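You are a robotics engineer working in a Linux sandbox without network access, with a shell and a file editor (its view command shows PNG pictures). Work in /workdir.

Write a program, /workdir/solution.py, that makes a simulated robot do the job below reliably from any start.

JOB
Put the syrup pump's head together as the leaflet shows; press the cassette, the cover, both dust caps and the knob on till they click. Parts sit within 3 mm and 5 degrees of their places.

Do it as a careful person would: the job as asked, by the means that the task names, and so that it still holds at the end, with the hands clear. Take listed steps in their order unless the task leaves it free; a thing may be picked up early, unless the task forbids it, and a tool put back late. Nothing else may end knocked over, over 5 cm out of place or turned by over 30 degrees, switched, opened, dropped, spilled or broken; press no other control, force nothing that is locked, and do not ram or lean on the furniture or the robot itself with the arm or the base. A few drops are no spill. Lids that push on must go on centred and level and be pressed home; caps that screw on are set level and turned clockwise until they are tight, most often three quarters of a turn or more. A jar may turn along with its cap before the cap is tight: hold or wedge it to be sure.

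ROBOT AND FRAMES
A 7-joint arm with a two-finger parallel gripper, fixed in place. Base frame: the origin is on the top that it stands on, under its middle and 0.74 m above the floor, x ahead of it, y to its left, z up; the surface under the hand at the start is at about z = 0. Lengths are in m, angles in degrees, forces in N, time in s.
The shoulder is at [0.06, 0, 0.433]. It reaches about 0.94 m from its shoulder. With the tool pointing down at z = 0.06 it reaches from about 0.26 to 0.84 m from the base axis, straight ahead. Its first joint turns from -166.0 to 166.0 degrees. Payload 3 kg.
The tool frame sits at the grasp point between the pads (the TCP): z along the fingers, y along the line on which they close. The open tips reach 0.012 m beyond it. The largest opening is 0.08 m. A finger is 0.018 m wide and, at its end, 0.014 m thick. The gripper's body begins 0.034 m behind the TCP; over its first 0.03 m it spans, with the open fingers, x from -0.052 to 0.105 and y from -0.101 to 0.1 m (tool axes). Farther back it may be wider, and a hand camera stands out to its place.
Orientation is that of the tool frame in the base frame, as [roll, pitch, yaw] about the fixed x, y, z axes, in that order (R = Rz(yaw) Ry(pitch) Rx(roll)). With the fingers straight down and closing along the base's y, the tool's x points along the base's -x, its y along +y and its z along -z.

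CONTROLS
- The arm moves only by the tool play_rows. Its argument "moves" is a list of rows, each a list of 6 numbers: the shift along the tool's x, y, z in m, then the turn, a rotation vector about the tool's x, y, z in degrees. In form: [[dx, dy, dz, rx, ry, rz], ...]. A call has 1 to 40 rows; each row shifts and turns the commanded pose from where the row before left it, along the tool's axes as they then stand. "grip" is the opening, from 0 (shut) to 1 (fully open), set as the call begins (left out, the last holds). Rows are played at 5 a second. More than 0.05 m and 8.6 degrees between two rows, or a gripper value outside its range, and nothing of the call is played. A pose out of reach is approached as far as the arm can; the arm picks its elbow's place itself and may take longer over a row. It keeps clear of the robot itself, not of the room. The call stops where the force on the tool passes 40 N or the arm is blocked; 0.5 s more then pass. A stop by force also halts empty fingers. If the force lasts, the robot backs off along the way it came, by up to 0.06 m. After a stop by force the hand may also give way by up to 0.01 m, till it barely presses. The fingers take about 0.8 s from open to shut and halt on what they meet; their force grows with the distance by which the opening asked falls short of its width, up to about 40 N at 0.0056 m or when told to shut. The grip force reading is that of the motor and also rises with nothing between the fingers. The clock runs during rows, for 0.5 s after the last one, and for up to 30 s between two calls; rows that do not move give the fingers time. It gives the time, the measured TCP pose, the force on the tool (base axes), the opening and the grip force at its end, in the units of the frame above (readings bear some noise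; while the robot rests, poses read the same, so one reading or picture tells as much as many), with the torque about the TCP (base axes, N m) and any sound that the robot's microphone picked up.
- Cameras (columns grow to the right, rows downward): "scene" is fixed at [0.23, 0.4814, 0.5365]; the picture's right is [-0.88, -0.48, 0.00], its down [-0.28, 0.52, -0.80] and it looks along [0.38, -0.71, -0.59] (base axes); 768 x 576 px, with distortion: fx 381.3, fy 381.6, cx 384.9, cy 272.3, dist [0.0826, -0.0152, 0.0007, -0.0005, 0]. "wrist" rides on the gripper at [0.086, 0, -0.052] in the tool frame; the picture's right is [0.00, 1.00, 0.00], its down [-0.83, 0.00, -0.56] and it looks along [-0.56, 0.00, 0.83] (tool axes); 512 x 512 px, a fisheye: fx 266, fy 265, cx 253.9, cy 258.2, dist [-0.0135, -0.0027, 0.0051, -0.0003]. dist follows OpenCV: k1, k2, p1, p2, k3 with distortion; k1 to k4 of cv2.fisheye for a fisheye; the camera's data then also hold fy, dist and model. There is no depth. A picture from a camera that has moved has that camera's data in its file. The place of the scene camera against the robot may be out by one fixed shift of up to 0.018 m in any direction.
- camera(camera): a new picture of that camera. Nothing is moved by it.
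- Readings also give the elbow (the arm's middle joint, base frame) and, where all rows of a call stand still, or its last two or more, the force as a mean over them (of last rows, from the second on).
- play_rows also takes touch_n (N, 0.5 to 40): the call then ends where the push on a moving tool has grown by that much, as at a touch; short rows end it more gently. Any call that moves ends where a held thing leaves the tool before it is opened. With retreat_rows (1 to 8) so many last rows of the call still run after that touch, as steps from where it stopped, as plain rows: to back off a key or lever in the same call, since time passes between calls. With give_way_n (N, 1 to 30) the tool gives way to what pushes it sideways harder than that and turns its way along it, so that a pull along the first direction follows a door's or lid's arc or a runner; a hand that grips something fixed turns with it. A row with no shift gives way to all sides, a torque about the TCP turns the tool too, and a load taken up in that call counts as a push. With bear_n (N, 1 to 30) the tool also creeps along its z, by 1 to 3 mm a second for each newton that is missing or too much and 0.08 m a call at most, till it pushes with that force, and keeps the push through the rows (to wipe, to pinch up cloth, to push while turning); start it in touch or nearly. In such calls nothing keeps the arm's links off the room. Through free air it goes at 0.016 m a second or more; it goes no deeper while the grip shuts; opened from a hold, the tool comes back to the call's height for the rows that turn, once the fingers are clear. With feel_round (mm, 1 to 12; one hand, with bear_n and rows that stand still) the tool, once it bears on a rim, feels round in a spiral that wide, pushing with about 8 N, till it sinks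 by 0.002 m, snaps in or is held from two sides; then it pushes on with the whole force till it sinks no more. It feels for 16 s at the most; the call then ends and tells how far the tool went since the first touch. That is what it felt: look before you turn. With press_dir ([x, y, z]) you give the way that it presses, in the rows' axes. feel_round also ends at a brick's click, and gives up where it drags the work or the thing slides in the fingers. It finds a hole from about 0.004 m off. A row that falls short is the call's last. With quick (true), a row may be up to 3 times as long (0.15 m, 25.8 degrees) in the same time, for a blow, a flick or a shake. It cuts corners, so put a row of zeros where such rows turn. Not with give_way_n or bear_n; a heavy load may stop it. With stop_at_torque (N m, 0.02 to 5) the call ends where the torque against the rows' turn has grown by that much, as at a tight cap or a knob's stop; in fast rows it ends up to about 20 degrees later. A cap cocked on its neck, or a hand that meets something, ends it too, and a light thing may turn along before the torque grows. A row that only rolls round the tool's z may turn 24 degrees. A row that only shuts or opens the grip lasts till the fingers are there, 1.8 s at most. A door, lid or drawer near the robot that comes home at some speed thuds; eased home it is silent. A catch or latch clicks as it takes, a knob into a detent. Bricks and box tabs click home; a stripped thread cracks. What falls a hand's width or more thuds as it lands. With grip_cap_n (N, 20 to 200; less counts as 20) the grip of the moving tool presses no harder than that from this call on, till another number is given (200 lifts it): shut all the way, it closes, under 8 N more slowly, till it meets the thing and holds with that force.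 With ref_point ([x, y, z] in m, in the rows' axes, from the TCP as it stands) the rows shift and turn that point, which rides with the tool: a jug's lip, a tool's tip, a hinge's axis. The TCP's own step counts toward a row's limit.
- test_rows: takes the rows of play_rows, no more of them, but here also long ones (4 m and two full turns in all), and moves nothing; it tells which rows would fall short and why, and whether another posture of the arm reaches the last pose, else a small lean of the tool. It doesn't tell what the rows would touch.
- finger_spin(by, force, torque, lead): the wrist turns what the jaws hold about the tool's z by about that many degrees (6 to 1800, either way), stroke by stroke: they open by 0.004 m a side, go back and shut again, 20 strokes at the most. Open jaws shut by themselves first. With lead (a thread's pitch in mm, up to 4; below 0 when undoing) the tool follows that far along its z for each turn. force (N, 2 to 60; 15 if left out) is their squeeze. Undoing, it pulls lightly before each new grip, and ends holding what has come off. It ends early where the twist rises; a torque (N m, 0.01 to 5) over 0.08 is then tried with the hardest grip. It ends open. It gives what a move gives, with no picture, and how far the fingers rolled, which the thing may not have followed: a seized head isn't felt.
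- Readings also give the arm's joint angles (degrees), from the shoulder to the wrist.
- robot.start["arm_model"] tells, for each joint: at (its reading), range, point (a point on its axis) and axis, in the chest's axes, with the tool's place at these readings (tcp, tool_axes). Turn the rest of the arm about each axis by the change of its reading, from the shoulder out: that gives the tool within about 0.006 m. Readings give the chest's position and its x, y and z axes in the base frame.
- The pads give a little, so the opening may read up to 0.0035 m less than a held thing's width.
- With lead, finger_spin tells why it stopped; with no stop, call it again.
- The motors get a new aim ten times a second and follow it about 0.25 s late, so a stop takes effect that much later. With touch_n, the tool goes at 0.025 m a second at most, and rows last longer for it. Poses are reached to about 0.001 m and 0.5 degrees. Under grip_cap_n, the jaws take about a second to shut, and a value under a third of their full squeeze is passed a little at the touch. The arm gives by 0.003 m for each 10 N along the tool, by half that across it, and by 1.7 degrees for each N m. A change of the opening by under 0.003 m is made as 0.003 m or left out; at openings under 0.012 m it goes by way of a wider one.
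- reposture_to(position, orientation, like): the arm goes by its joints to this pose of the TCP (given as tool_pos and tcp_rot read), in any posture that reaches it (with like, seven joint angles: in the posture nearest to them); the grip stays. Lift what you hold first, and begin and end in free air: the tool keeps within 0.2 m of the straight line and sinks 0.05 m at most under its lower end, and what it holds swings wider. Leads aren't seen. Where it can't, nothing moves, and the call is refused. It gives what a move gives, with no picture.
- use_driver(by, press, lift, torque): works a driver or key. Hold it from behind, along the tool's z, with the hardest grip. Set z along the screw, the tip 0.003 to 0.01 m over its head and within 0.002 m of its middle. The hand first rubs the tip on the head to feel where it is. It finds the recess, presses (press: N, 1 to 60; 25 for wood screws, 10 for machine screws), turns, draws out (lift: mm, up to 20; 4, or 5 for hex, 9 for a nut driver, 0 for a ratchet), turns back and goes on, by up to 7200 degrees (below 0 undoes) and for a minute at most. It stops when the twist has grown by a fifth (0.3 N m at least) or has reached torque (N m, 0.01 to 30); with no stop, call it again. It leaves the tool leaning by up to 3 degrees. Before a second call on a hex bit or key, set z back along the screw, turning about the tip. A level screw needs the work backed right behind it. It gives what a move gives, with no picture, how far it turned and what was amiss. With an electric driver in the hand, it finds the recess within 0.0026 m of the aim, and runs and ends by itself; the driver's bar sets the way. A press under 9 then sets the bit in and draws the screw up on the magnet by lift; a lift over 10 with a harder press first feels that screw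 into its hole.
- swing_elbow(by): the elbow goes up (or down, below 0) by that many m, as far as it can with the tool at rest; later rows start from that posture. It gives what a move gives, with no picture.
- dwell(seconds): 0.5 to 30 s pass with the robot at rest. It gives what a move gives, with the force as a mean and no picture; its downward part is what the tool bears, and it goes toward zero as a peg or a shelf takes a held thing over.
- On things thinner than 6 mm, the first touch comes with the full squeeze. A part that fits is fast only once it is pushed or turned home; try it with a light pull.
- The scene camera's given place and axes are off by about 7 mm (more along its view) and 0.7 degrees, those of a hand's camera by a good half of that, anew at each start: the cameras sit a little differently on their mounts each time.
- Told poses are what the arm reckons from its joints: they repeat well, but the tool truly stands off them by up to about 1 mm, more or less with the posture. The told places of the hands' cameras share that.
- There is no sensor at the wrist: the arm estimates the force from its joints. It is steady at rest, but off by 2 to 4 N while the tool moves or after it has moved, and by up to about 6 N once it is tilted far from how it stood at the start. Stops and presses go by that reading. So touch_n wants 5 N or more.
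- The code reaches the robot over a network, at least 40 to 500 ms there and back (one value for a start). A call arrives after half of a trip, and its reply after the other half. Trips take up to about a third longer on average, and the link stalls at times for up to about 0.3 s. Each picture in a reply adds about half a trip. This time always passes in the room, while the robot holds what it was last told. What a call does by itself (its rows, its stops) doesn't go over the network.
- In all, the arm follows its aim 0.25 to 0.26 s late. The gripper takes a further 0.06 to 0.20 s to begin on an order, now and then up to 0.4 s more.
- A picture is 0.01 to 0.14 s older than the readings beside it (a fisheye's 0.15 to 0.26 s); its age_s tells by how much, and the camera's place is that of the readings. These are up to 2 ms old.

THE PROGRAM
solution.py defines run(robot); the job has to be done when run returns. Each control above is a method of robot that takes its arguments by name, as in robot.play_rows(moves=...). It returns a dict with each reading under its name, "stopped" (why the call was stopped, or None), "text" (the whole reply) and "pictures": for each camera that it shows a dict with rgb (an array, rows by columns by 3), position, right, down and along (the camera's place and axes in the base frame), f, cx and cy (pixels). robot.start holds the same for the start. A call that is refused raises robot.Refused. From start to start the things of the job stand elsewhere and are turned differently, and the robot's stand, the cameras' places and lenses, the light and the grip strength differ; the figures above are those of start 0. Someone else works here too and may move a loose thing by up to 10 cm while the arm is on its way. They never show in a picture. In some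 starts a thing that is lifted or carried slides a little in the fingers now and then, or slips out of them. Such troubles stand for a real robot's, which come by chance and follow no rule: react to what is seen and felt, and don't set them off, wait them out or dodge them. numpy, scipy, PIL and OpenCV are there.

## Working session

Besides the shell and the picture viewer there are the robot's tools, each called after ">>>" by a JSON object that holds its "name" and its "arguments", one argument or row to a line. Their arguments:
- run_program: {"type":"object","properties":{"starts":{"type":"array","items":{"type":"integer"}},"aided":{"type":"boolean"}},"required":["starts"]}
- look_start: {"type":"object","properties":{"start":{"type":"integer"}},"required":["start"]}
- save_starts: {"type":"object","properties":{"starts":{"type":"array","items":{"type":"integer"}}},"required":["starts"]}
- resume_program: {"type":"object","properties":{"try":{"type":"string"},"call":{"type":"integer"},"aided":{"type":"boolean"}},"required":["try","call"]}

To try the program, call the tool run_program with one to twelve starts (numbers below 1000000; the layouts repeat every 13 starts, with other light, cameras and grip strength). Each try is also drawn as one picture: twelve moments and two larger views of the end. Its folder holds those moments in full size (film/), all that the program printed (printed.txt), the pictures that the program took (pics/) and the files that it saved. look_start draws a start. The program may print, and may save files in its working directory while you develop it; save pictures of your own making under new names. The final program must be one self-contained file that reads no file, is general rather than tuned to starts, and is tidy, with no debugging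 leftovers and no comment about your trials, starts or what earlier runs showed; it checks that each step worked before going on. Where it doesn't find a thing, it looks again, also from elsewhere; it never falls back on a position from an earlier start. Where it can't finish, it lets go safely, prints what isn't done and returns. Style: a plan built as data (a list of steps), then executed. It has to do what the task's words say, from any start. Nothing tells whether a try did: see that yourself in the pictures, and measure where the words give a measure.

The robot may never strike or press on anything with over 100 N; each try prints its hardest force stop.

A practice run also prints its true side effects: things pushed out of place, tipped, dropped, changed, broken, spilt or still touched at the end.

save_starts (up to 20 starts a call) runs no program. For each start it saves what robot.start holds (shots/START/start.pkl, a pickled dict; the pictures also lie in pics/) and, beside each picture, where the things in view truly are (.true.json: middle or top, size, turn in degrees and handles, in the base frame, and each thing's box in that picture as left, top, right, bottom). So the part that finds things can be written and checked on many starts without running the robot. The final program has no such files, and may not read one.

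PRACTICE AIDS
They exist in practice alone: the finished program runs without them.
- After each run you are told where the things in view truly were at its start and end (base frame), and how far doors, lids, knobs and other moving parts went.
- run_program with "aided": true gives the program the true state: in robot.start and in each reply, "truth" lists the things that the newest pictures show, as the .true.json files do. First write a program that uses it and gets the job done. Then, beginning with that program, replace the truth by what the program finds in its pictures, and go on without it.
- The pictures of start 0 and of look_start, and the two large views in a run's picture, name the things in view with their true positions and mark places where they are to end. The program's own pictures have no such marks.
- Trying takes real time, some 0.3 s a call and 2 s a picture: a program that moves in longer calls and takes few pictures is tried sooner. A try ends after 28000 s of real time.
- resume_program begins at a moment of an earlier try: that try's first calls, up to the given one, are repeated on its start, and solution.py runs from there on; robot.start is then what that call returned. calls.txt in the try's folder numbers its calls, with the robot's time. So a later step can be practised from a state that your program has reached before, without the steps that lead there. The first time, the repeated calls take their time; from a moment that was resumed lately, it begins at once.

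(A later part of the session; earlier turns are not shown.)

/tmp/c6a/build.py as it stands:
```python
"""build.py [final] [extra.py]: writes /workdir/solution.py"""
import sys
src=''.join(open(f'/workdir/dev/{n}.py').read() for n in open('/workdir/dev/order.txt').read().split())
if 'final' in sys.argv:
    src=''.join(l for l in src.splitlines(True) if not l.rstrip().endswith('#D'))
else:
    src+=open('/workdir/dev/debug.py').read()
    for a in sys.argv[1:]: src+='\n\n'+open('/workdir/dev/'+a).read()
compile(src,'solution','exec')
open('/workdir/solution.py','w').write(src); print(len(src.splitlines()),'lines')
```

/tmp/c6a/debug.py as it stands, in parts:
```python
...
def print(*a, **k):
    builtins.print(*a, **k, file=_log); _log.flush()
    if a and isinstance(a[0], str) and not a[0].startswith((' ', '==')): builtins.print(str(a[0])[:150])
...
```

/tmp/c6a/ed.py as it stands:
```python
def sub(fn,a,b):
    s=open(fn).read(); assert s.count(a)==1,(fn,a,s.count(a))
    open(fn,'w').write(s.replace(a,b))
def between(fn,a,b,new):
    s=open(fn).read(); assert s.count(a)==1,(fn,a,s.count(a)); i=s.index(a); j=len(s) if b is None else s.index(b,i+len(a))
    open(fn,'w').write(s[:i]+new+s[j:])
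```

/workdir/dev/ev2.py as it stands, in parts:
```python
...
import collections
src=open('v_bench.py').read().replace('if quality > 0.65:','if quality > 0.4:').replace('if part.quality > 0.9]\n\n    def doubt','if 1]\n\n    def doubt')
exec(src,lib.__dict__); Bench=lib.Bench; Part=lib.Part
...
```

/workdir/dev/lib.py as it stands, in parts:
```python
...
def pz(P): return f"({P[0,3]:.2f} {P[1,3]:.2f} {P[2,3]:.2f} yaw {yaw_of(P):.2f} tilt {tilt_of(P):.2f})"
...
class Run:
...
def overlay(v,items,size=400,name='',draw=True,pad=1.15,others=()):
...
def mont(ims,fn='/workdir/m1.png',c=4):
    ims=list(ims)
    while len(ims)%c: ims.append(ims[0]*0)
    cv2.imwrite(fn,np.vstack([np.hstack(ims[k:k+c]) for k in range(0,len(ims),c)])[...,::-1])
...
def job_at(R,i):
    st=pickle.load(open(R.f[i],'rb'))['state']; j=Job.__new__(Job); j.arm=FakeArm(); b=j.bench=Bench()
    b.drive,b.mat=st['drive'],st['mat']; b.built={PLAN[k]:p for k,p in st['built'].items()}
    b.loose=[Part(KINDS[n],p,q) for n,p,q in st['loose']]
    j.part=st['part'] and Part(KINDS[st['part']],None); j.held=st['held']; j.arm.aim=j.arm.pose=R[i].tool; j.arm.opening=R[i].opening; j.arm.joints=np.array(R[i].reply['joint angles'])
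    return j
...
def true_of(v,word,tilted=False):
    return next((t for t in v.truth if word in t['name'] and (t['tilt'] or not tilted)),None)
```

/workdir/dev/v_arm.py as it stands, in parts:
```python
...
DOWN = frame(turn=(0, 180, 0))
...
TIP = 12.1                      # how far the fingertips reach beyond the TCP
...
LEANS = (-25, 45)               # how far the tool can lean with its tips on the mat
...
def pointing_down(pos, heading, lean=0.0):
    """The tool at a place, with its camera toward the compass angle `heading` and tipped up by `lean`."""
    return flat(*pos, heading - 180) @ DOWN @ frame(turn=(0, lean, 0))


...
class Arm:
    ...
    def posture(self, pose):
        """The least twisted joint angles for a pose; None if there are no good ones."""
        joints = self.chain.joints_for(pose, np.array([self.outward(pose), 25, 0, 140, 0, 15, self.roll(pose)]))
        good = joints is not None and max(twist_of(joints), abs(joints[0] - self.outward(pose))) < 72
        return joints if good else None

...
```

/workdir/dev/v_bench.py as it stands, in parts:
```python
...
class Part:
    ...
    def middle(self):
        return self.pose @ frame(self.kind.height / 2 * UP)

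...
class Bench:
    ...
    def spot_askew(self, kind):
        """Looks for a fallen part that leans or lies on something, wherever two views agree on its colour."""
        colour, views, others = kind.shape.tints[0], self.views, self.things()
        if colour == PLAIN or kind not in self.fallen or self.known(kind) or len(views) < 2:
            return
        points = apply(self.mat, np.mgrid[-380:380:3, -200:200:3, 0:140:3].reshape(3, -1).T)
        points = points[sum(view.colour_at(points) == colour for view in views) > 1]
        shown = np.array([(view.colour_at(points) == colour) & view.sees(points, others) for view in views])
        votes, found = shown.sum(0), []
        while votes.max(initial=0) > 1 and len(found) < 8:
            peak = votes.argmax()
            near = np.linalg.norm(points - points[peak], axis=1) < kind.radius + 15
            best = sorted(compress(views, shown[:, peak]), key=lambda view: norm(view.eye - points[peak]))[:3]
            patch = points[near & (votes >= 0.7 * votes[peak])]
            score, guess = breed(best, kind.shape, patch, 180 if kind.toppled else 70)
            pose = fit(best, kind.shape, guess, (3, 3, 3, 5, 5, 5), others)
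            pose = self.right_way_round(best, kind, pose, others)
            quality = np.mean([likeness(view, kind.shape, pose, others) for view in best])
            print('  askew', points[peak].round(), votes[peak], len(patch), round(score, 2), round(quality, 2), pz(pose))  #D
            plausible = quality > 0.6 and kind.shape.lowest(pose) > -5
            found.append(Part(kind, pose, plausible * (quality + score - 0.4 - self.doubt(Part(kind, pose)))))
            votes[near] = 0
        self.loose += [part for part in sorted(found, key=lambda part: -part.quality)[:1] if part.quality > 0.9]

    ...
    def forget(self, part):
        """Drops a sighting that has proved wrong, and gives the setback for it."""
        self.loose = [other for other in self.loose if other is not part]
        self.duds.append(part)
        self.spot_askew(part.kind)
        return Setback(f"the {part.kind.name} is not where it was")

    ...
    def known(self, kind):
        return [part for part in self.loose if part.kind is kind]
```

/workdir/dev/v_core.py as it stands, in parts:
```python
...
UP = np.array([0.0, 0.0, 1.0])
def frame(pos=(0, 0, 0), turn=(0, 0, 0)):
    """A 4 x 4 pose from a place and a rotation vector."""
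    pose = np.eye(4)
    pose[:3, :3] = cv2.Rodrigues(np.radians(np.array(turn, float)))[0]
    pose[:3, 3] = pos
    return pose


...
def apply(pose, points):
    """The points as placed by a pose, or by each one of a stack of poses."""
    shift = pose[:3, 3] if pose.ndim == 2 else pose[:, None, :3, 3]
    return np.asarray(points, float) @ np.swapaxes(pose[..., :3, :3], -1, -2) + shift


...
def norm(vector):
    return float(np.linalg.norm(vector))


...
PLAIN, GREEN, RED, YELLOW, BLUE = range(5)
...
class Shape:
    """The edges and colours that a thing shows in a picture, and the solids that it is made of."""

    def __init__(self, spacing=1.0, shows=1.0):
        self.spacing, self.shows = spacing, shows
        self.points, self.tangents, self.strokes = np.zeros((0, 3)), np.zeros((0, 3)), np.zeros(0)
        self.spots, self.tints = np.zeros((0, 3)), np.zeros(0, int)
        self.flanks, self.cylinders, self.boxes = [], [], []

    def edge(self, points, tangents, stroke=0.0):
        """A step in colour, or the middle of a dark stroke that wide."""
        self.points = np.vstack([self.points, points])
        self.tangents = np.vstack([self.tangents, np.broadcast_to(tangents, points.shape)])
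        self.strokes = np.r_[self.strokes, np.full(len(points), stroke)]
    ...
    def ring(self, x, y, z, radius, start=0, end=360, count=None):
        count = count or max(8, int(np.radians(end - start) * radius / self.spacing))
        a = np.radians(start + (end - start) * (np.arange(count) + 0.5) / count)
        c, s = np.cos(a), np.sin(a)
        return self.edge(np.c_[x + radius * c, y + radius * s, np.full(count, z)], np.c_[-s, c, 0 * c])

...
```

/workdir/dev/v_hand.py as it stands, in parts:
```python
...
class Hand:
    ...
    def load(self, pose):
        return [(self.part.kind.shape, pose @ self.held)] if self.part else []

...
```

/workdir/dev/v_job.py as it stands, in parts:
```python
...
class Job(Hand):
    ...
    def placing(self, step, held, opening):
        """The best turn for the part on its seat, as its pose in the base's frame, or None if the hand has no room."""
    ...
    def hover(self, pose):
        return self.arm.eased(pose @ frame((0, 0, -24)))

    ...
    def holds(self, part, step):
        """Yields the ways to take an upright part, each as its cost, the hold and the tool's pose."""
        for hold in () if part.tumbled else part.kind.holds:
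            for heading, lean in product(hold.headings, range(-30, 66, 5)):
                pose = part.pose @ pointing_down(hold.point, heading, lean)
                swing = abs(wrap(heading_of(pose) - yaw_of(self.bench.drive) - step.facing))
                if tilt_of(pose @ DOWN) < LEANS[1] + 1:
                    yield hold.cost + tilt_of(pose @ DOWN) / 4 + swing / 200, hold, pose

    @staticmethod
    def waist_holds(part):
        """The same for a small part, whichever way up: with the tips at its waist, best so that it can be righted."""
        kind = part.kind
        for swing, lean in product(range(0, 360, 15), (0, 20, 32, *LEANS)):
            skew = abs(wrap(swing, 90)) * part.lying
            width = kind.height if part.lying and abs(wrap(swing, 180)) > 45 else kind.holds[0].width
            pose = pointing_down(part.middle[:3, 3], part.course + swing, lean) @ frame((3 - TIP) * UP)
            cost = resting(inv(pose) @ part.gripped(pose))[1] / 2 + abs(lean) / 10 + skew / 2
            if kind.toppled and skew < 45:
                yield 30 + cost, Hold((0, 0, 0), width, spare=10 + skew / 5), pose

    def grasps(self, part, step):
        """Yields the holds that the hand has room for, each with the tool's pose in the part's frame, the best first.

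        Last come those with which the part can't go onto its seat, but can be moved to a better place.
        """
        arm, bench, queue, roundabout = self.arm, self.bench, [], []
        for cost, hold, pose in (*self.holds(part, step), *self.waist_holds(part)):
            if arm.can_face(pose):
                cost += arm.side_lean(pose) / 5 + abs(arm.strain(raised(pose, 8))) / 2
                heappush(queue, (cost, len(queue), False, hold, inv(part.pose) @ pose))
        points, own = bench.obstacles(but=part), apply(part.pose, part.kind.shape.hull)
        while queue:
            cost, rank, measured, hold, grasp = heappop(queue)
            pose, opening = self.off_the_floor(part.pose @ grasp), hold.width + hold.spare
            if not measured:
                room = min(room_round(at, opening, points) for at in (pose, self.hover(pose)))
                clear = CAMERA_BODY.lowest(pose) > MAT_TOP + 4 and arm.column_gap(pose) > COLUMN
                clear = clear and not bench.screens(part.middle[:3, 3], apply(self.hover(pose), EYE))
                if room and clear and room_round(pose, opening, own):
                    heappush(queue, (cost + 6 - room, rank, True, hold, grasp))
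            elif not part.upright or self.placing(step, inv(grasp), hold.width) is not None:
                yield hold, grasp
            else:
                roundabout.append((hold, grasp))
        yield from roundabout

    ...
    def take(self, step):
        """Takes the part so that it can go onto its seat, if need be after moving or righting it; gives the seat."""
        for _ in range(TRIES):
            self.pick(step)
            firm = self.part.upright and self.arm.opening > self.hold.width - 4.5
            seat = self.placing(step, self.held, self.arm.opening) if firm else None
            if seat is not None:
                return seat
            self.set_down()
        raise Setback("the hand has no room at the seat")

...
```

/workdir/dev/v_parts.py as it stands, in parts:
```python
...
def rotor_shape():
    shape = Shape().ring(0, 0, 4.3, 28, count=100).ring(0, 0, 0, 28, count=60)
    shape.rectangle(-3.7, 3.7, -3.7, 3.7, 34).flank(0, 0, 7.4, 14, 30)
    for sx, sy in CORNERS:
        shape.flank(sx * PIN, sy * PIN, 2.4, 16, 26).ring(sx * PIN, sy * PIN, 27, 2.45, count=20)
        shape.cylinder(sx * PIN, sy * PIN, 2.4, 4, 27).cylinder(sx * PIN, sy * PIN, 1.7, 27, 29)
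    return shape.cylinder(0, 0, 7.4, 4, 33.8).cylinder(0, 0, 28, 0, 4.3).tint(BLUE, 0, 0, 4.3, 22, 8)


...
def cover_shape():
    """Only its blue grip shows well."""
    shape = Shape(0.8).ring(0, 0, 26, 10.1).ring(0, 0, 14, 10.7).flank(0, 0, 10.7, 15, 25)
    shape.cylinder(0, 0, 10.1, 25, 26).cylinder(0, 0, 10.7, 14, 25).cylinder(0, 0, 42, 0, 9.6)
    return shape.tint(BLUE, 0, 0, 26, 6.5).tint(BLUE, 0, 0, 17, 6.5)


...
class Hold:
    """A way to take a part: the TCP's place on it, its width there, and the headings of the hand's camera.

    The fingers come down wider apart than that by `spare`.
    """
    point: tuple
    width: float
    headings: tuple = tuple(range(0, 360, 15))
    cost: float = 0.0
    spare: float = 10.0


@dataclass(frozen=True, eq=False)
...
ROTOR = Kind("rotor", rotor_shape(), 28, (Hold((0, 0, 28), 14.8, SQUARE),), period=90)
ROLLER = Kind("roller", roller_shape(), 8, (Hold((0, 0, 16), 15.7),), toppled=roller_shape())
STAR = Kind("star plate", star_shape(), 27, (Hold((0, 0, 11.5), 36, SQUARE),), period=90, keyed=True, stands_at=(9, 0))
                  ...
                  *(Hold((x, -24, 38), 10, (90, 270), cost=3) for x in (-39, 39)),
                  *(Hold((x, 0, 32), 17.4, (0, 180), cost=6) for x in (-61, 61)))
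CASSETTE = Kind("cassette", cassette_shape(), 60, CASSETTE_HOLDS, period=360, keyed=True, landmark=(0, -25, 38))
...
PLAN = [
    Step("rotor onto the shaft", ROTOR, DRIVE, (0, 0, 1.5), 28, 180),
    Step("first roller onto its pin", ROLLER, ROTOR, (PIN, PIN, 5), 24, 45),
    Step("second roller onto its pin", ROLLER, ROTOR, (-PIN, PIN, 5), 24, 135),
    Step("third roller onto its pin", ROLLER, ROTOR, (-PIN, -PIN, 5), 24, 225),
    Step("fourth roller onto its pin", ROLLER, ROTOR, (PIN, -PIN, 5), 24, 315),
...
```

```bash
cd /workdir/dev; sleep 20; cat > t.py <<'E'
import pickle,collections,numpy as np
np.set_printoptions(precision=2,linewidth=200)
D=pickle.load(open('/tmp/e1.pkl','rb'))+pickle.load(open('/tmp/e2.pkl','rb'))
S=collections.defaultdict(list)
for k,what,ok,near,run,i,q,score,like in D: S[k,what,ok,'' if ok else near].append((like,q))
for key in sorted(S):
    a=np.array(S[key]); l=np.sort(a[:,0]); q=np.sort(a[:,1])
    print(key,len(a),'like',l[:4] if key[2] else l[::-1][:4],'q',q[:4] if key[2] else q[::-1][:4], 'med',np.median(l).round(2))
E
python3 t.py
```

```text
('cassette', 'survey', False, 'none') 5 like [0.44 0.44 0.43 0.42] q [0.82 0.81 0.81 0.8 ] med 0.43
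('cassette', 'survey', False, 'tube cassette') 11 like [0.5  0.5  0.48 0.46] q [0.85 0.85 0.84 0.84] med 0.44
('cassette', 'survey', True, '') 26 like [0.44 0.69 0.69 0.89] q [0.83 1.14 1.15 1.34] med 0.93
('cassette', 'top', True, '') 8 like [0.96 0.97 0.97 0.98] q [1.66 1.69 1.69 1.71] med 0.98
('cover', 'survey', False, 'clear pump cover') 3 like [0.52 0.49 0.44] q [0.85 0.82 0.75] med 0.49
('cover', 'survey', False, 'pump rotor') 34 like [0.65 0.63 0.63 0.62] q [1.04 1.   1.   0.99] med 0.58
('cover', 'survey', True, '') 17 like [0.9  0.9  0.91 0.92] q [1.63 1.65 1.65 1.66] med 0.94
('cover', 'top', False, 'pump rotor') 16 like [0.59 0.59 0.59 0.58] q [0.98 0.98 0.97 0.96] med 0.54
('cover', 'top', True, '') 8 like [0.71 0.74 0.74 0.76] q [1.41 1.45 1.47 1.47] med 0.76
('knob', 'survey', False, 'button plate') 1 like [0.4] q [0.7] med 0.4
('knob', 'survey', False, 'none') 32 like [0.81 0.76 0.74 0.74] q [1.4  1.36 1.31 1.3 ] med 0.66
('knob', 'survey', False, 'pump roller') 99 like [0.74 0.74 0.73 0.71] q [1.22 1.21 1.2  1.19] med 0.54
('knob', 'survey', False, 'pump rotor') 7 like [0.61 0.57 0.48 0.45] q [0.94 0.88 0.81 0.77] med 0.45
('knob', 'survey', False, 'red dust cap') 9 like [0.53 0.5  0.48 0.47] q [0.88 0.86 0.81 0.8 ] med 0.47
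('knob', 'survey', False, 'speed knob') 8 like [0.57 0.56 0.56 0.56] q [0.91 0.86 0.85 0.85] med 0.5
('knob', 'survey', False, 'star plate') 18 like [0.68 0.6  0.59 0.58] q [1.01 0.96 0.95 0.94] med 0.55
('knob', 'survey', False, 'tube cassette') 29 like [0.77 0.73 0.7  0.69] q [1.28 1.26 1.22 1.21] med 0.53
('knob', 'survey', True, '') 17 like [1. 1. 1. 1.] q [1.83 1.84 1.84 1.86] med 1.0
('knob', 'top', False, 'none') 18 like [0.93 0.89 0.89 0.82] q [1.56 1.52 1.5  1.46] med 0.57
('knob', 'top', False, 'pump roller') 51 like [0.64 0.63 0.59 0.57] q [1.18 1.08 1.06 1.04] med 0.46
('knob', 'top', False, 'speed knob') 3 like [0.56 0.56 0.45] q [0.94 0.87 0.85] med 0.56
('knob', 'top', False, 'star plate') 10 like [0.66 0.51 0.5  0.48] q [1.07 0.92 0.91 0.88] med 0.47
('knob', 'top', False, 'tube cassette') 3 like [0.57 0.49 0.47] q [0.91 0.83 0.77] med 0.49
('knob', 'top', True, '') 14 like [0.86 0.88 0.88 0.93] q [1.59 1.63 1.64 1.66] med 0.98
('red cap', 'survey', False, 'none') 17 like [0.77 0.74 0.74 0.72] q [1.39 1.37 1.35 1.33] med 0.7
('red cap', 'survey', False, 'red dust cap') 8 like [0.56 0.46 0.45 0.45] q [0.89 0.79 0.78 0.77] med 0.45
('red cap', 'survey', False, 'tube cassette') 4 like [0.68 0.6  0.6  0.54] q [1.   0.97 0.91 0.89] med 0.6
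('red cap', 'survey', True, '') 33 like [0.9  0.9  0.91 0.92] q [1.58 1.62 1.62 1.62] med 0.97
('red cap', 'top', False, 'none') 8 like [0.62 0.62 0.56 0.55] q [1.1  1.09 1.03 1.02] med 0.53
('red cap', 'top', False, 'pump roller') 1 like [0.46] q [1.13] med 0.46
('red cap', 'top', True, '') 12 like [0.65 0.78 0.9  0.9 ] q [1.23 1.55 1.67 1.68] med 0.95
('roller', 'survey', False, 'button plate') 1 like [0.59] q [0.97] med 0.59
('roller', 'survey', False, 'clear pump cover') 1 like [0.41] q [0.71] med 0.41
('roller', 'survey', False, 'green parts board') 4 like [0.47 0.45 0.45 0.41] q [0.78 0.77 0.77 0.73] med 0.45
('roller', 'survey', False, 'none') 33 like [0.64 0.63 0.62 0.6 ] q [1.06 1.04 1.04 1.04] med 0.53
('roller', 'survey', False, 'pump roller') 9 like [0.6  0.56 0.55 0.54] q [1.02 0.95 0.94 0.94] med 0.53
('roller', 'survey', False, 'pump rotor') 15 like [0.64 0.59 0.51 0.5 ] q [1.   0.98 0.87 0.87] med 0.47
('roller', 'survey', False, 'speed knob') 14 like [0.57 0.52 0.5  0.49] q [0.93 0.92 0.9  0.89] med 0.45
('roller', 'survey', False, 'star plate') 18 like [0.7  0.68 0.67 0.66] q [1.13 1.11 1.1  1.09] med 0.61
('roller', 'survey', False, 'tube cassette') 14 like [0.56 0.55 0.54 0.54] q [0.92 0.89 0.87 0.85] med 0.49
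('roller', 'survey', True, '') 120 like [0.83 0.83 0.85 0.86] q [1.47 1.48 1.5  1.52] med 0.94
('roller', 'top', False, 'none') 3 like [0.44 0.41 0.41] q [0.74 0.7  0.7 ] med 0.41
('roller', 'top', False, 'pump roller') 1 like [0.49] q [0.86] med 0.49
('roller', 'top', False, 'speed knob') 1 like [0.62] q [1.11] med 0.62
('roller', 'top', False, 'star plate') 2 like [0.46 0.4 ] q [0.83 0.82] med 0.43
('roller', 'top', True, '') 84 like [0.55 0.71 0.75 0.76] q [1.12 1.33 1.34 1.43] med 0.92
('rotor', 'survey', False, 'pump rotor') 8 like [0.68 0.66 0.52 0.45] q [1.11 1.06 0.86 0.78] med 0.44
('rotor', 'survey', True, '') 34 like [0.75 0.8  0.81 0.83] q [1.31 1.36 1.37 1.39] med 0.89
('rotor', 'top', True, '') 18 like [0.64 0.73 0.75 0.75] q [1.16 1.25 1.25 1.26] med 0.8
('star plate', 'survey', False, 'none') 11 like [0.51 0.5  0.46 0.46] q [0.81 0.81 0.76 0.76] med 0.43
('star plate', 'survey', False, 'star plate') 15 like [0.73 0.72 0.69 0.69] q [1.41 1.38 1.35 1.34] med 0.65
('star plate', 'survey', False, 'tube cassette') 11 like [0.52 0.48 0.44 0.42] q [0.82 0.78 0.73 0.73] med 0.42
('star plate', 'survey', True, '') 18 like [0.87 0.93 0.93 0.93] q [1.57 1.66 1.66 1.66] med 0.95
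('star plate', 'top', True, '') 12 like [0.51 0.86 0.95 0.98] q [1.27 1.28 1.61 1.77] med 0.99
('yellow cap', 'survey', False, 'none') 17 like [0.75 0.74 0.74 0.73] q [1.36 1.36 1.35 1.35] med 0.69
('yellow cap', 'survey', False, 'pump roller') 11 like [0.68 0.64 0.63 0.62] q [1.21 1.19 1.15 1.11] med 0.58
('yellow cap', 'survey', False, 'tube cassette') 16 like [0.71 0.7  0.61 0.59] q [1.03 1.   0.97 0.94] med 0.52
('yellow cap', 'survey', False, 'yellow dust cap') 12 like [0.63 0.59 0.52 0.5 ] q [1.05 0.99 0.86 0.84] med 0.46
('yellow cap', 'survey', True, '') 33 like [0.78 0.79 0.79 0.82] q [1.42 1.42 1.43 1.43] med 0.86
('yellow cap', 'top', False, 'none') 8 like [0.53 0.51 0.48 0.48] q [1.1  1.08 1.03 1.02] med 0.47
('yellow cap', 'top', False, 'tube cassette') 6 like [0.6  0.54 0.51 0.5 ] q [0.95 0.91 0.82 0.81] med 0.51
('yellow cap', 'top', False, 'yellow dust cap') 3 like [0.56 0.49 0.4 ] q [0.89 0.77 0.71] med 0.49
('yellow cap', 'top', True, '') 18 like [0.62 0.63 0.64 0.84] q [1.13 1.13 1.19 1.64] med 0.89
```

```bash
cd /workdir/dev; cat > t2.py <<'E'
from ed import *
sub('v_parts.py','shape = Shape().ring(0, 0, 4.3, 28, count=100)','shape = Shape(shows=0.82).ring(0, 0, 4.3, 28, count=100)')
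sub('v_parts.py','shape = Shape(0.8).ring(0, 0, 26, 10.1)','shape = Shape(0.8, shows=0.88).ring(0, 0, 26, 10.1)')
sub('v_core.py','''    """The edges and colours that a thing shows in a picture, and the solids that it is made of."""
''','''    """The edges and colours that a thing shows in a picture, and the solids that it is made of.

    `spacing` is that of its edge points, and `shows` the share of them that a good picture bears out.
    """
''')
E
python3 t2.py; python3 build.py x_drop.py
```

```text
1901 lines
```

>>> {"name": "run_program", "arguments": {
  "starts": [125,118,120,123,126,127],
  "aided": true
}}

```text
start 125: the program ran to its end; ended at 192 s after 77 calls; force stops 0; side effects: none; picture: runs/034_start125/film.png
truly, at the start (base frame, m): pump drive middle [0.469, -0.069, 0.063], turned 179.0 degrees; pump rotor middle [0.644, -0.072, 0.027], turned 179.0 degrees; pump roller middle [0.742, 0.035, 0.019], turned 89.0 degrees; pump roller middle [0.687, 0.037, 0.019], turned 89.0 degrees; pump roller middle [0.632, 0.038, 0.019], turned 89.0 degrees; pump roller middle [0.577, 0.039, 0.019], turned 89.0 degrees; star plate middle [0.739, -0.075, 0.021], turned 179.0 degrees; tube cassette middle [0.264, -0.066, 0.035], turned 179.0 degrees; clear pump cover middle [0.207, 0.072, 0.023], turned 89.0 degrees; red dust cap middle [0.297, 0.07, 0.019], turned 89.0 degrees; yellow dust cap middle [0.352, 0.069, 0.019], turned 89.0 degrees; speed knob middle [0.432, 0.067, 0.019], turned 89.0 degrees; green parts board middle [0.471, -0.009, 0.01], turned 179.0 degrees
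truly, at the end (base frame, m): pump drive middle [0.469, -0.069, 0.063], turned 179.0 degrees; pump rotor middle [0.598, -0.075, 0.027], turned 179.0 degrees; pump roller middle [0.742, 0.035, 0.019], turned 89.0 degrees; pump roller middle [0.687, 0.037, 0.019], turned 89.0 degrees; pump roller middle [0.632, 0.038, 0.019], turned 89.0 degrees; pump roller middle [0.577, 0.039, 0.019], turned 89.0 degrees; star plate middle [0.739, -0.075, 0.021], turned 179.0 degrees; tube cassette middle [0.264, -0.066, 0.035], turned 179.0 degrees; clear pump cover middle [0.207, 0.072, 0.023], turned 89.0 degrees; red dust cap middle [0.297, 0.07, 0.019], turned 89.0 degrees; yellow dust cap middle [0.352, 0.069, 0.019], turned 89.0 degrees; speed knob middle [0.432, 0.067, 0.019], turned 89.0 degrees; green parts board middle [0.471, -0.009, 0.01], turned 179.0 degrees
DROP rotor f 0.29 at
rotor onto the shaft: the rotor slipped out of the fingers
rotor onto the shaft: the hand has no room round the rotor
rotor onto the shaft: the hand has no room round the rotor
rotor onto the shaft: the hand has no room round the rotor
rotor onto the shaft: the hand has no room round the rotor
rotor onto the shaft: the hand has no room round the rotor
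rotor onto the shaft: the hand has no room round the rotor
rotor onto the shaft: the hand has no room round the rotor
Stopped: gave up after 8 tries. Not done: rotor onto the shaft; first roller onto its pin; second roller onto its pin; third roller onto its pin; four

start 118: the program ran to its end; ended at 432 s after 190 calls; force stops 0; side effects: none; picture: runs/034_start118/film.png
truly, at the start (base frame, m): pump drive middle [0.468, -0.077, 0.063], turned -180.0 degrees; pump rotor middle [0.643, -0.076, 0.027], turned -180.0 degrees; pump roller middle [0.737, 0.035, 0.019], turned 90.0 degrees; pump roller middle [0.682, 0.034, 0.019], turned 90.0 degrees; pump roller middle [0.627, 0.034, 0.019], turned 90.0 degrees; pump roller middle [0.572, 0.034, 0.019], turned 90.0 degrees; star plate middle [0.738, -0.075, 0.021], turned -180.0 degrees; tube cassette middle [0.263, -0.08, 0.035], turned -180.0 degrees; clear pump cover middle [0.202, 0.056, 0.023], turned 90.0 degrees; red dust cap middle [0.292, 0.057, 0.019], turned 90.0 degrees; yellow dust cap middle [0.347, 0.057, 0.019], turned 90.0 degrees; speed knob middle [0.427, 0.058, 0.019], turned 90.0 degrees; green parts board middle [0.467, -0.017, 0.01], turned -180.0 degrees
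truly, at the end (base frame, m): pump drive middle [0.468, -0.077, 0.063], turned -180.0 degrees; pump rotor middle [0.49, -0.089, 0.091], turned 179.0 degrees; pump roller middle [0.476, -0.103, 0.088], turned 89.0 degrees; pump roller middle [0.504, -0.104, 0.088], turned 90.0 degrees; pump roller middle [0.543, 0.087, 0.019], turned 97.0 degrees; pump roller middle [0.522, -0.069, 0.081], turned 90.0 degrees; star plate middle [0.738, -0.075, 0.021], turned -180.0 degrees; tube cassette middle [0.263, -0.08, 0.035], turned -180.0 degrees; clear pump cover middle [0.202, 0.056, 0.023], turned 90.0 degrees; red dust cap middle [0.292, 0.057, 0.019], turned 90.0 degrees; yellow dust cap middle [0.347, 0.057, 0.019], turned 90.0 degrees; speed knob middle [0.427, 0.058, 0.019], turned 90.0 degrees; green parts board middle [0.467, -0.017, 0.01], turned -180.0 degrees; dosing pump leaflet middle [0.151, -0.301, 0.133], turned -179.0 degrees
DROP roller f 0.67 at
second roller onto its pin: the roller slipped out of the fingers
second roller onto its pin: the roller is not on its seat
second roller onto its pin: the roller is not where it was
third roller onto its pin: the hand has no room round the roller
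third roller onto its pin: the hand has no room round the roller
third roller onto its pin: the hand has no room round the roller
third roller onto its pin: the hand has no room round the roller
third roller onto its pin: the hand has no room round the roller
third roller onto its pin: the hand has no room round the roller
third roller onto its pin: the hand has no room round the roller
third roller onto its pin: the hand has no room round the roller
Stopped: gave up after 8 tries. Not done: third roller onto its pin; fourth roller onto its pin; star plate over the pins; cassette onto the posts; co

start 120: the program ran to its end; ended at 692 s after 294 calls; force stops 0; side effects: none; picture: runs/034_start120/film.png
truly, at the start (base frame, m): pump drive middle [0.461, -0.075, 0.063], turned 180.0 degrees; pump rotor middle [0.636, -0.076, 0.027], turned 180.0 degrees; pump roller middle [0.732, 0.033, 0.019], turned 90.0 degrees; pump roller middle [0.677, 0.034, 0.019], turned 90.0 degrees; pump roller middle [0.622, 0.034, 0.019], turned 90.0 degrees; pump roller middle [0.567, 0.035, 0.019], turned 90.0 degrees; star plate middle [0.731, -0.077, 0.021], turned 180.0 degrees; tube cassette middle [0.256, -0.075, 0.035], turned 180.0 degrees; clear pump cover middle [0.197, 0.062, 0.023], turned 90.0 degrees; red dust cap middle [0.287, 0.062, 0.019], turned 90.0 degrees; yellow dust cap middle [0.342, 0.061, 0.019], turned 90.0 degrees; speed knob middle [0.422, 0.061, 0.019], turned 90.0 degrees; green parts board middle [0.461, -0.015, 0.01], turned 180.0 degrees; dosing pump leaflet middle [0.137, -0.323, 0.133], turned -175.0 degrees; three line pump unit middle [0.43, -0.545, 0.03], turned 0.0 degrees
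truly, at the end (base frame, m): pump drive middle [0.461, -0.075, 0.063], turned 180.0 degrees; pump rotor middle [0.483, -0.086, 0.091], turned 179.0 degrees; pump roller middle [0.469, -0.072, 0.088], turned 92.0 degrees; pump roller middle [0.497, -0.072, 0.088], turned -46.0 degrees; pump roller middle [0.497, -0.1, 0.088], turned 44.0 degrees; pump roller middle [0.469, -0.1, 0.088], turned 44.0 degrees; star plate middle [0.483, -0.086, 0.099], turned 179.0 degrees; tube cassette middle [0.526, -0.182, 0.062], turned 60.0 degrees; clear pump cover middle [0.197, 0.062, 0.023], turned 90.0 degrees; red dust cap middle [0.287, 0.062, 0.019], turned 90.0 degrees; yellow dust cap middle [0.342, 0.061, 0.019], turned 90.0 degrees; speed knob middle [0.422, 0.061, 0.019], turned 90.0 degrees; green parts board middle [0.461, -0.015, 0.01], turned 180.0 degrees
DROP star plate f 0.34 at
star plate over the pins: the star plate slipped out of the fingers
DROP cassette f 0.69 at
cassette onto the posts: the cassette slipped out of the fingers
cassette onto the posts: no cassette is to be seen
QUIT
QUIT no cassette is to be seen

start 123: the program ran to its end; ended at 674 s after 108 calls; force stops 0; side effects: none; picture: runs/034_start123/film.png
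truly, at the start (base frame, m): pump drive middle [0.3, -0.414, 0.063], turned 135.0 degrees; pump rotor middle [0.424, -0.537, 0.027], turned 135.0 degrees; pump roller middle [0.569, -0.527, 0.019], turned 45.0 degrees; pump roller middle [0.53, -0.488, 0.019], turned 45.0 degrees; pump roller middle [0.491, -0.449, 0.019], turned 45.0 degrees; pump roller middle [0.452, -0.41, 0.019], turned 45.0 degrees; star plate middle [0.491, -0.605, 0.021], turned 135.0 degrees; tube cassette middle [0.154, -0.27, 0.035], turned 135.0 degrees; clear pump cover middle [0.209, -0.131, 0.023], turned 45.0 degrees; red dust cap middle [0.272, -0.195, 0.019], turned 45.0 degrees; yellow dust cap middle [0.311, -0.233, 0.019], turned 45.0 degrees; speed knob middle [0.368, -0.29, 0.019], turned 45.0 degrees; green parts board middle [0.343, -0.371, 0.01], turned 135.0 degrees
truly, at the end (base frame, m): pump drive middle [0.3, -0.414, 0.063], turned 135.0 degrees; pump rotor middle [0.439, -0.512, 0.03], turned 18.0 degrees; pump roller middle [0.569, -0.527, 0.019], turned 45.0 degrees; pump roller middle [0.53, -0.488, 0.019], turned 45.0 degrees; pump roller middle [0.491, -0.449, 0.019], turned 45.0 degrees; pump roller middle [0.452, -0.41, 0.019], turned 45.0 degrees; star plate middle [0.491, -0.605, 0.021], turned 135.0 degrees; tube cassette middle [0.154, -0.27, 0.035], turned 135.0 degrees; clear pump cover middle [0.209, -0.131, 0.023], turned 45.0 degrees; red dust cap middle [0.272, -0.195, 0.019], turned 45.0 degrees; yellow dust cap middle [0.311, -0.233, 0.019], turned 45.0 degrees; speed knob middle [0.368, -0.29, 0.019], turned 45.0 degrees; green parts board middle [0.343, -0.371, 0.01], turned 135.0 degrees
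DROP rotor f 0.25 at
rotor onto the shaft: the rotor slipped out of the fingers
rotor onto the shaft: no rotor is to be seen
QUIT
QUIT no rotor is to be seen

start 126: the program ran to its end; ended at 866 s after 319 calls; force stops 0; side effects: none; picture: runs/034_start126/film.png
truly, at the start (base frame, m): pump drive middle [0.3, -0.414, 0.063], turned 135.0 degrees; pump rotor middle [0.424, -0.537, 0.027], turned 135.0 degrees; pump roller middle [0.569, -0.527, 0.019], turned 45.0 degrees; pump roller middle [0.53, -0.488, 0.019], turned 45.0 degrees; pump roller middle [0.491, -0.449, 0.019], turned 45.0 degrees; pump roller middle [0.452, -0.41, 0.019], turned 45.0 degrees; star plate middle [0.491, -0.605, 0.021], turned 135.0 degrees; tube cassette middle [0.154, -0.27, 0.035], turned 135.0 degrees; clear pump cover middle [0.209, -0.131, 0.023], turned 45.0 degrees; red dust cap middle [0.272, -0.195, 0.019], turned 45.0 degrees; yellow dust cap middle [0.311, -0.233, 0.019], turned 45.0 degrees; speed knob middle [0.368, -0.29, 0.019], turned 45.0 degrees; dosing pump leaflet middle [-0.1, -0.36, 0.133], turned 146.0 degrees; tonic syrup canister middle [-0.188, -0.583, 0.043], turned -45.0 degrees; lime syrup canister middle [-0.241, -0.53, 0.043], turned -45.0 degrees; three line pump unit middle [-0.081, -0.689, 0.03], turned -45.0 degrees
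truly, at the end (base frame, m): pump drive middle [0.3, -0.414, 0.063], turned 135.0 degrees; pump rotor middle [0.308, -0.438, 0.091], turned 134.0 degrees; pump roller middle [0.308, -0.418, 0.088], turned 44.0 degrees; pump roller middle [0.328, -0.438, 0.088], turned 104.0 degrees; pump roller middle [0.288, -0.438, 0.088], turned 16.0 degrees; pump roller middle [0.307, -0.457, 0.088], turned 88.0 degrees; star plate middle [0.473, -0.592, 0.019], turned 128.0 degrees; tube cassette middle [0.154, -0.27, 0.035], turned 135.0 degrees; clear pump cover middle [0.209, -0.131, 0.023], turned 45.0 degrees; red dust cap middle [0.272, -0.195, 0.019], turned 45.0 degrees; yellow dust cap middle [0.311, -0.233, 0.019], turned 45.0 degrees; speed knob middle [0.368, -0.29, 0.019], turned 45.0 degrees; green parts board middle [0.343, -0.371, 0.01], turned 135.0 degrees
DROP rotor f 0.18 at
rotor onto the shaft: the rotor slipped out of the fingers
DROP roller f 0.10 at
first roller onto its pin: the roller slipped out of the fingers
DROP star plate f 0.07 at
star plate over the pins: the star plate slipped out of the fingers
star plate over the pins: the star plate is not where it was
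star plate over the pins: the star plate is not where it was
star plate over the pins: the star plate is not where it was
star plate over the pins: the star plate is not where it was
star plate over the pins: no star plate is to be seen
star plate over the pins: the star plate is not where it was
star plate over the pins: the star plate is not where it was
Stopped: gave up after 8 tries. Not done: star plate over the pins; cassette onto the posts; cover onto the cassette; red cap onto the red port; yello

start 127: the program ran to its end; ended at 1348 s after 686 calls; force stops 0; side effects: none; picture: runs/034_start127/film.png
truly, at the start (base frame, m): pump drive middle [0.458, -0.068, 0.063], turned 179.0 degrees; pump rotor middle [0.633, -0.07, 0.027], turned 179.0 degrees; pump roller middle [0.729, 0.039, 0.019], turned 89.0 degrees; pump roller middle [0.674, 0.04, 0.019], turned 89.0 degrees; pump roller middle [0.619, 0.04, 0.019], turned 89.0 degrees; pump roller middle [0.564, 0.041, 0.019], turned 89.0 degrees; star plate middle [0.728, -0.071, 0.021], turned 179.0 degrees; tube cassette middle [0.253, -0.067, 0.035], turned 179.0 degrees; clear pump cover middle [0.195, 0.071, 0.023], turned 89.0 degrees; red dust cap middle [0.285, 0.07, 0.019], turned 89.0 degrees; yellow dust cap middle [0.34, 0.069, 0.019], turned 89.0 degrees; speed knob middle [0.42, 0.068, 0.019], turned 89.0 degrees; dosing pump leaflet middle [0.178, -0.306, 0.133], turned 177.0 degrees; lime syrup canister middle [0.205, -0.545, 0.043], turned 0.0 degrees; three line pump unit middle [0.43, -0.545, 0.03], turned 0.0 degrees; cola syrup canister middle [0.13, -0.545, 0.043], turned 0.0 degrees
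truly, at the end (base frame, m): pump drive middle [0.458, -0.068, 0.063], turned 179.0 degrees; pump rotor middle [0.48, -0.08, 0.091], turned 179.0 degrees; pump roller middle [0.467, -0.065, 0.088], turned 105.0 degrees; pump roller middle [0.495, -0.065, 0.088], turned -46.0 degrees; pump roller middle [0.466, -0.093, 0.088], turned 43.0 degrees; star plate middle [0.48, -0.08, 0.099], turned -180.0 degrees; tube cassette middle [0.48, -0.072, 0.097], turned 179.0 degrees; clear pump cover middle [0.48, -0.08, 0.117], turned 44.0 degrees; red dust cap middle [0.511, -0.029, 0.12], turned 0.0 degrees; yellow dust cap middle [0.45, -0.028, 0.119], turned -134.0 degrees; speed knob middle [0.389, -0.031, 0.081], turned -135.0 degrees; green parts board middle [0.459, -0.008, 0.01], turned 179.0 degrees; dosing pump leaflet middle [0.178, -0.306, 0.133], turned 177.0 degrees
DROP roller f 0.52 at
fourth roller onto its pin: the roller slipped out of the fingers
DROP star plate f 0.49 at
star plate over the pins: the star plate slipped out of the fingers
DROP cassette f 0.55 at
cassette onto the posts: the cassette slipped out of the fingers
DROP cover f 0.36 at
cover onto the cassette: the cover slipped out of the fingers
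DROP red cap f 0.28 at
red cap onto the red port: the red cap slipped out of the fingers
DROP yellow cap f 0.70 at
yellow cap onto the yellow port: the yellow cap slipped out of the fingers
yellow cap onto the yellow port: the yellow cap is not on its seat
DROP knob f 0.14 at
knob onto the spindle: the knob slipped out of the fingers
```

```bash
cd /workdir/dev; cat > t2.py <<'E'
from ed import *
sub('v_parts.py','''    The fingers come down wider apart than that by `spare`.
    """''','''    The fingers come down wider apart than that by `spare`. A hold that isn't `firm` only serves to move the part.
    """''')
sub('v_parts.py','''    spare: float = 10.0
''','''    spare: float = 10.0
    firm: bool = True
''')
sub('v_parts.py','''cost=6) for x in (-61, 61)))''','''cost=6, firm=False) for x in (-61, 61)))''')
sub('v_job.py','''    def grasps(self, part, step):''','''    @staticmethod
    def top_holds(part):
        """The same for a part that stands in a tight place: with the tips just round its top."""
        kind = part.kind
        for heading, lean, spare in product(range(0, 360, 15), (0, -12, 12, 25, *LEANS), (10, 6)):
            pose = part.pose @ pointing_down((kind.height - 5.5) * UP, heading, lean) @ frame(-TIP * UP)
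            if not (kind.keyed or part.tumbled):
                yield 45 + abs(lean) / 4 - spare / 2, Hold((0, 0, 0), kind.holds[0].width, spare=spare, firm=False), pose

    def grasps(self, part, step):''')
sub('v_job.py','(*self.holds(part, step), *self.waist_holds(part))','(*self.holds(part, step), *self.waist_holds(part), *self.top_holds(part))')
sub('v_job.py','elif not part.upright or self.placing(','elif not (part.upright and hold.firm) or self.placing(')
sub('v_job.py','firm = self.part.upright and self.arm.opening','firm = self.part.upright and self.hold.firm and self.arm.opening')
sub('v_bench.py','''        if colour == PLAIN or kind not in self.fallen or self.known(kind) or len(views) < 2:
            return
        points = apply(self.mat, np.mgrid[-380:380:3, -200:200:3, 0:140:3].reshape(3, -1).T)
''','''        if kind not in self.fallen or self.known(kind) or len(views) < 2:
            return
        points = apply(self.mat, np.mgrid[-380:380:3, -200:200:3, 0:140:3].reshape(3, -1).T)
        if colour == PLAIN:
            duds = [dud.middle[:3, 3] for dud in self.duds if dud.kind is kind]
            points = points[np.linalg.norm(points - duds[-1], axis=1) < 15] if duds else points[:0]
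''')
sub('v_bench.py','''        """Looks for a fallen part that leans or lies on something, wherever two views agree on its colour."""''','''        """Looks for a fallen part that leans or lies on something, wherever two views agree on its colour.

        For a grey one it only looks round the place where it last seemed to be.
        """''')
E
python3 t2.py; cat > t.py <<'E'
from lib import *
import time
for run,kind in (('034_start125',ROTOR),('034_start118',ROLLER)):
    R=Run('/workdir/runs/'+run); i=len(R)-1; j=job_at(R,i)
    step=next(s for s in PLAN if s.kind is kind and s not in j.bench.built)
    for p in j.bench.known(kind):
        print(run,pz(p.pose),p.quality); t=time.time()
        for h,g in islice(j.grasps(p,step),5):
            at=p.pose@g; print('   ',h.point,h.firm,h.spare,pz(g@DOWN),j.arm.posture(at) is not None, j.arm.posture(j.hover(at)))
        print(time.time()-t)
R=Run('/workdir/runs/034_start126')
idx=[i for i in range(len(R)) if (t:=true_of(R[i],'star',True)) and t['tilt']>3 and t['centre'][2]<0.03]
print(idx,true_of(R[idx[0]],'star'))
ims=[]
for i in idx[1:6]:
    j=job_at(R,i); b=j.bench
    if not b.known(STAR): continue
    p=b.known(STAR)[0]; print(i,pz(p.pose),p.quality); b.fallen={STAR}; b.views=[R[k] for k in idx if k<=i]
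    b.forget(p)
    for q in b.known(STAR): print('->',pz(q.pose),q.quality); ims+=[overlay(v,[(STAR.shape,q.pose)],250) for v in b.views[-2:]]
if ims: mont(ims,c=6)
E
python3 t.py;  sed -n '/DROP star/,$p' ../runs/034_start126/log.txt | grep -v 'way\|swung\|^   \. \|gap' | sed "s/('\(knob\|cassette\|red cap\|yellow cap\|cover\)'[^)]*),* *//g" | cut -c1-170| head -20
```

```text
034_start125 (598.07 -75.68 10.05 yaw 179.06 tilt 0.00) 1.4993069013862268
    (0, 0, 0) False 10 (-2.52 0.00 40.14 yaw -0.00 tilt 12.00) True [  -6.45   42.5    -1.16  113.17   -0.94   36.27 -185.62]
    (0, 0, 0) False 6 (-2.52 0.00 40.14 yaw -0.00 tilt 12.00) True [  -6.45   42.5    -1.16  113.17   -0.94   36.27 -185.62]
    (0, 0, 0) False 10 (-5.11 0.00 39.27 yaw -0.00 tilt 25.00) True [  -5.67   49.04   -1.55   99.03   -1.62   56.84 -184.8 ]
    (0, 0, 0) False 6 (-5.11 0.00 39.27 yaw -0.00 tilt 25.00) True [  -5.67   49.04   -1.55   99.03   -1.62   56.84 -184.8 ]
1.232304334640503
034_start118 (521.08 -70.30 72.01 yaw -179.84 tilt 0.00) 1.5780975670677089
    (0, 0, 0) False 10 (-0.00 0.00 24.60 yaw -165.00 tilt 0.00) True [ -8.65  25.5   -0.   141.3   -0.    13.21 -23.8 ]
    (0, 0, 0) False 10 (-0.00 0.00 24.60 yaw -180.00 tilt 0.00) True [ -8.65  25.51  -0.   141.3   -0.    13.21  -8.79]
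    (0, 0, 0) False 6 (-0.00 0.00 24.60 yaw -180.00 tilt 0.00) True [ -8.65  25.51  -0.   141.3   -0.    13.21  -8.79]
    (0, 0, 0) False 6 (-0.00 0.00 24.60 yaw -165.00 tilt 0.00) True [ -8.65  25.5   -0.   141.3   -0.    13.21 -23.8 ]
    (0, 0, 0) False 10 (-0.00 0.00 24.60 yaw 0.00 tilt 0.00) True [  -8.66   25.52   -0.    141.27   -0.     13.22 -188.8 ]
2.8416502475738525
[61, 62, 63, 64, 65, 66, 67, 68, 69, 70, 71, 72, 73, 74, 75, 76, 77, 78, 79, 80, 81, 82, 83] {'name': 'star plate', 'centre': [0.473, -0.592, 0.019], 'size': [0.043, 0.041, 0.004], 'yaw': 128.0, 'tilt': 16, 'foot_top_z': [0.01, 0.028]}
62 (474.22 -591.20 18.98 yaw 127.85 tilt 0.00) 1.6014202731194513
  askew [ 487. -598.   19.] 2 314 1.16 0.92 (475.14 -591.98 17.53 yaw 128.28 tilt 16.58)
-> (475.14 -591.98 17.53 yaw 128.28 tilt 16.58) 1.4273970220963315
64 (473.62 -593.27 10.04 yaw -144.37 tilt 0.00) 1.2636311588422875
  askew [ 487. -598.   10.] 4 234 1.29 0.88 (475.06 -592.10 17.30 yaw 128.18 tilt 15.51)
-> (475.06 -592.10 17.30 yaw 128.18 tilt 15.51) 1.7700770549388558
66 (474.30 -590.06 18.95 yaw 125.43 tilt 0.00) 1.0534947400680288
  askew [ 485. -600.   19.] 6 301 1.06 0.53 (485.28 -596.32 18.20 yaw 176.26 tilt 87.54)
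DROP star plate f 0.07 at [ 479. -593.   49.]
star plate over the pins: the star plate slipped out of the fingers
== star plate over the pins
   view 61
  loose [('star plate', 474, -591, 19, 1.6), ]
   view 62
star plate over the pins: the star plate is not where it was
== star plate over the pins
   view 63
  loose [('star plate', 474, -593, 10, 1.26)]
   view 64
star plate over the pins: the star plate is not where it was
== star plate over the pins
   view 65
  loose [('star plate', 474, -590, 19, 1.05)]
   view 66
star plate over the pins: the star plate is not where it was
== star plate over the pins
   view 67
  loose [('star plate', 474, -593, 10, 1.04)]
```

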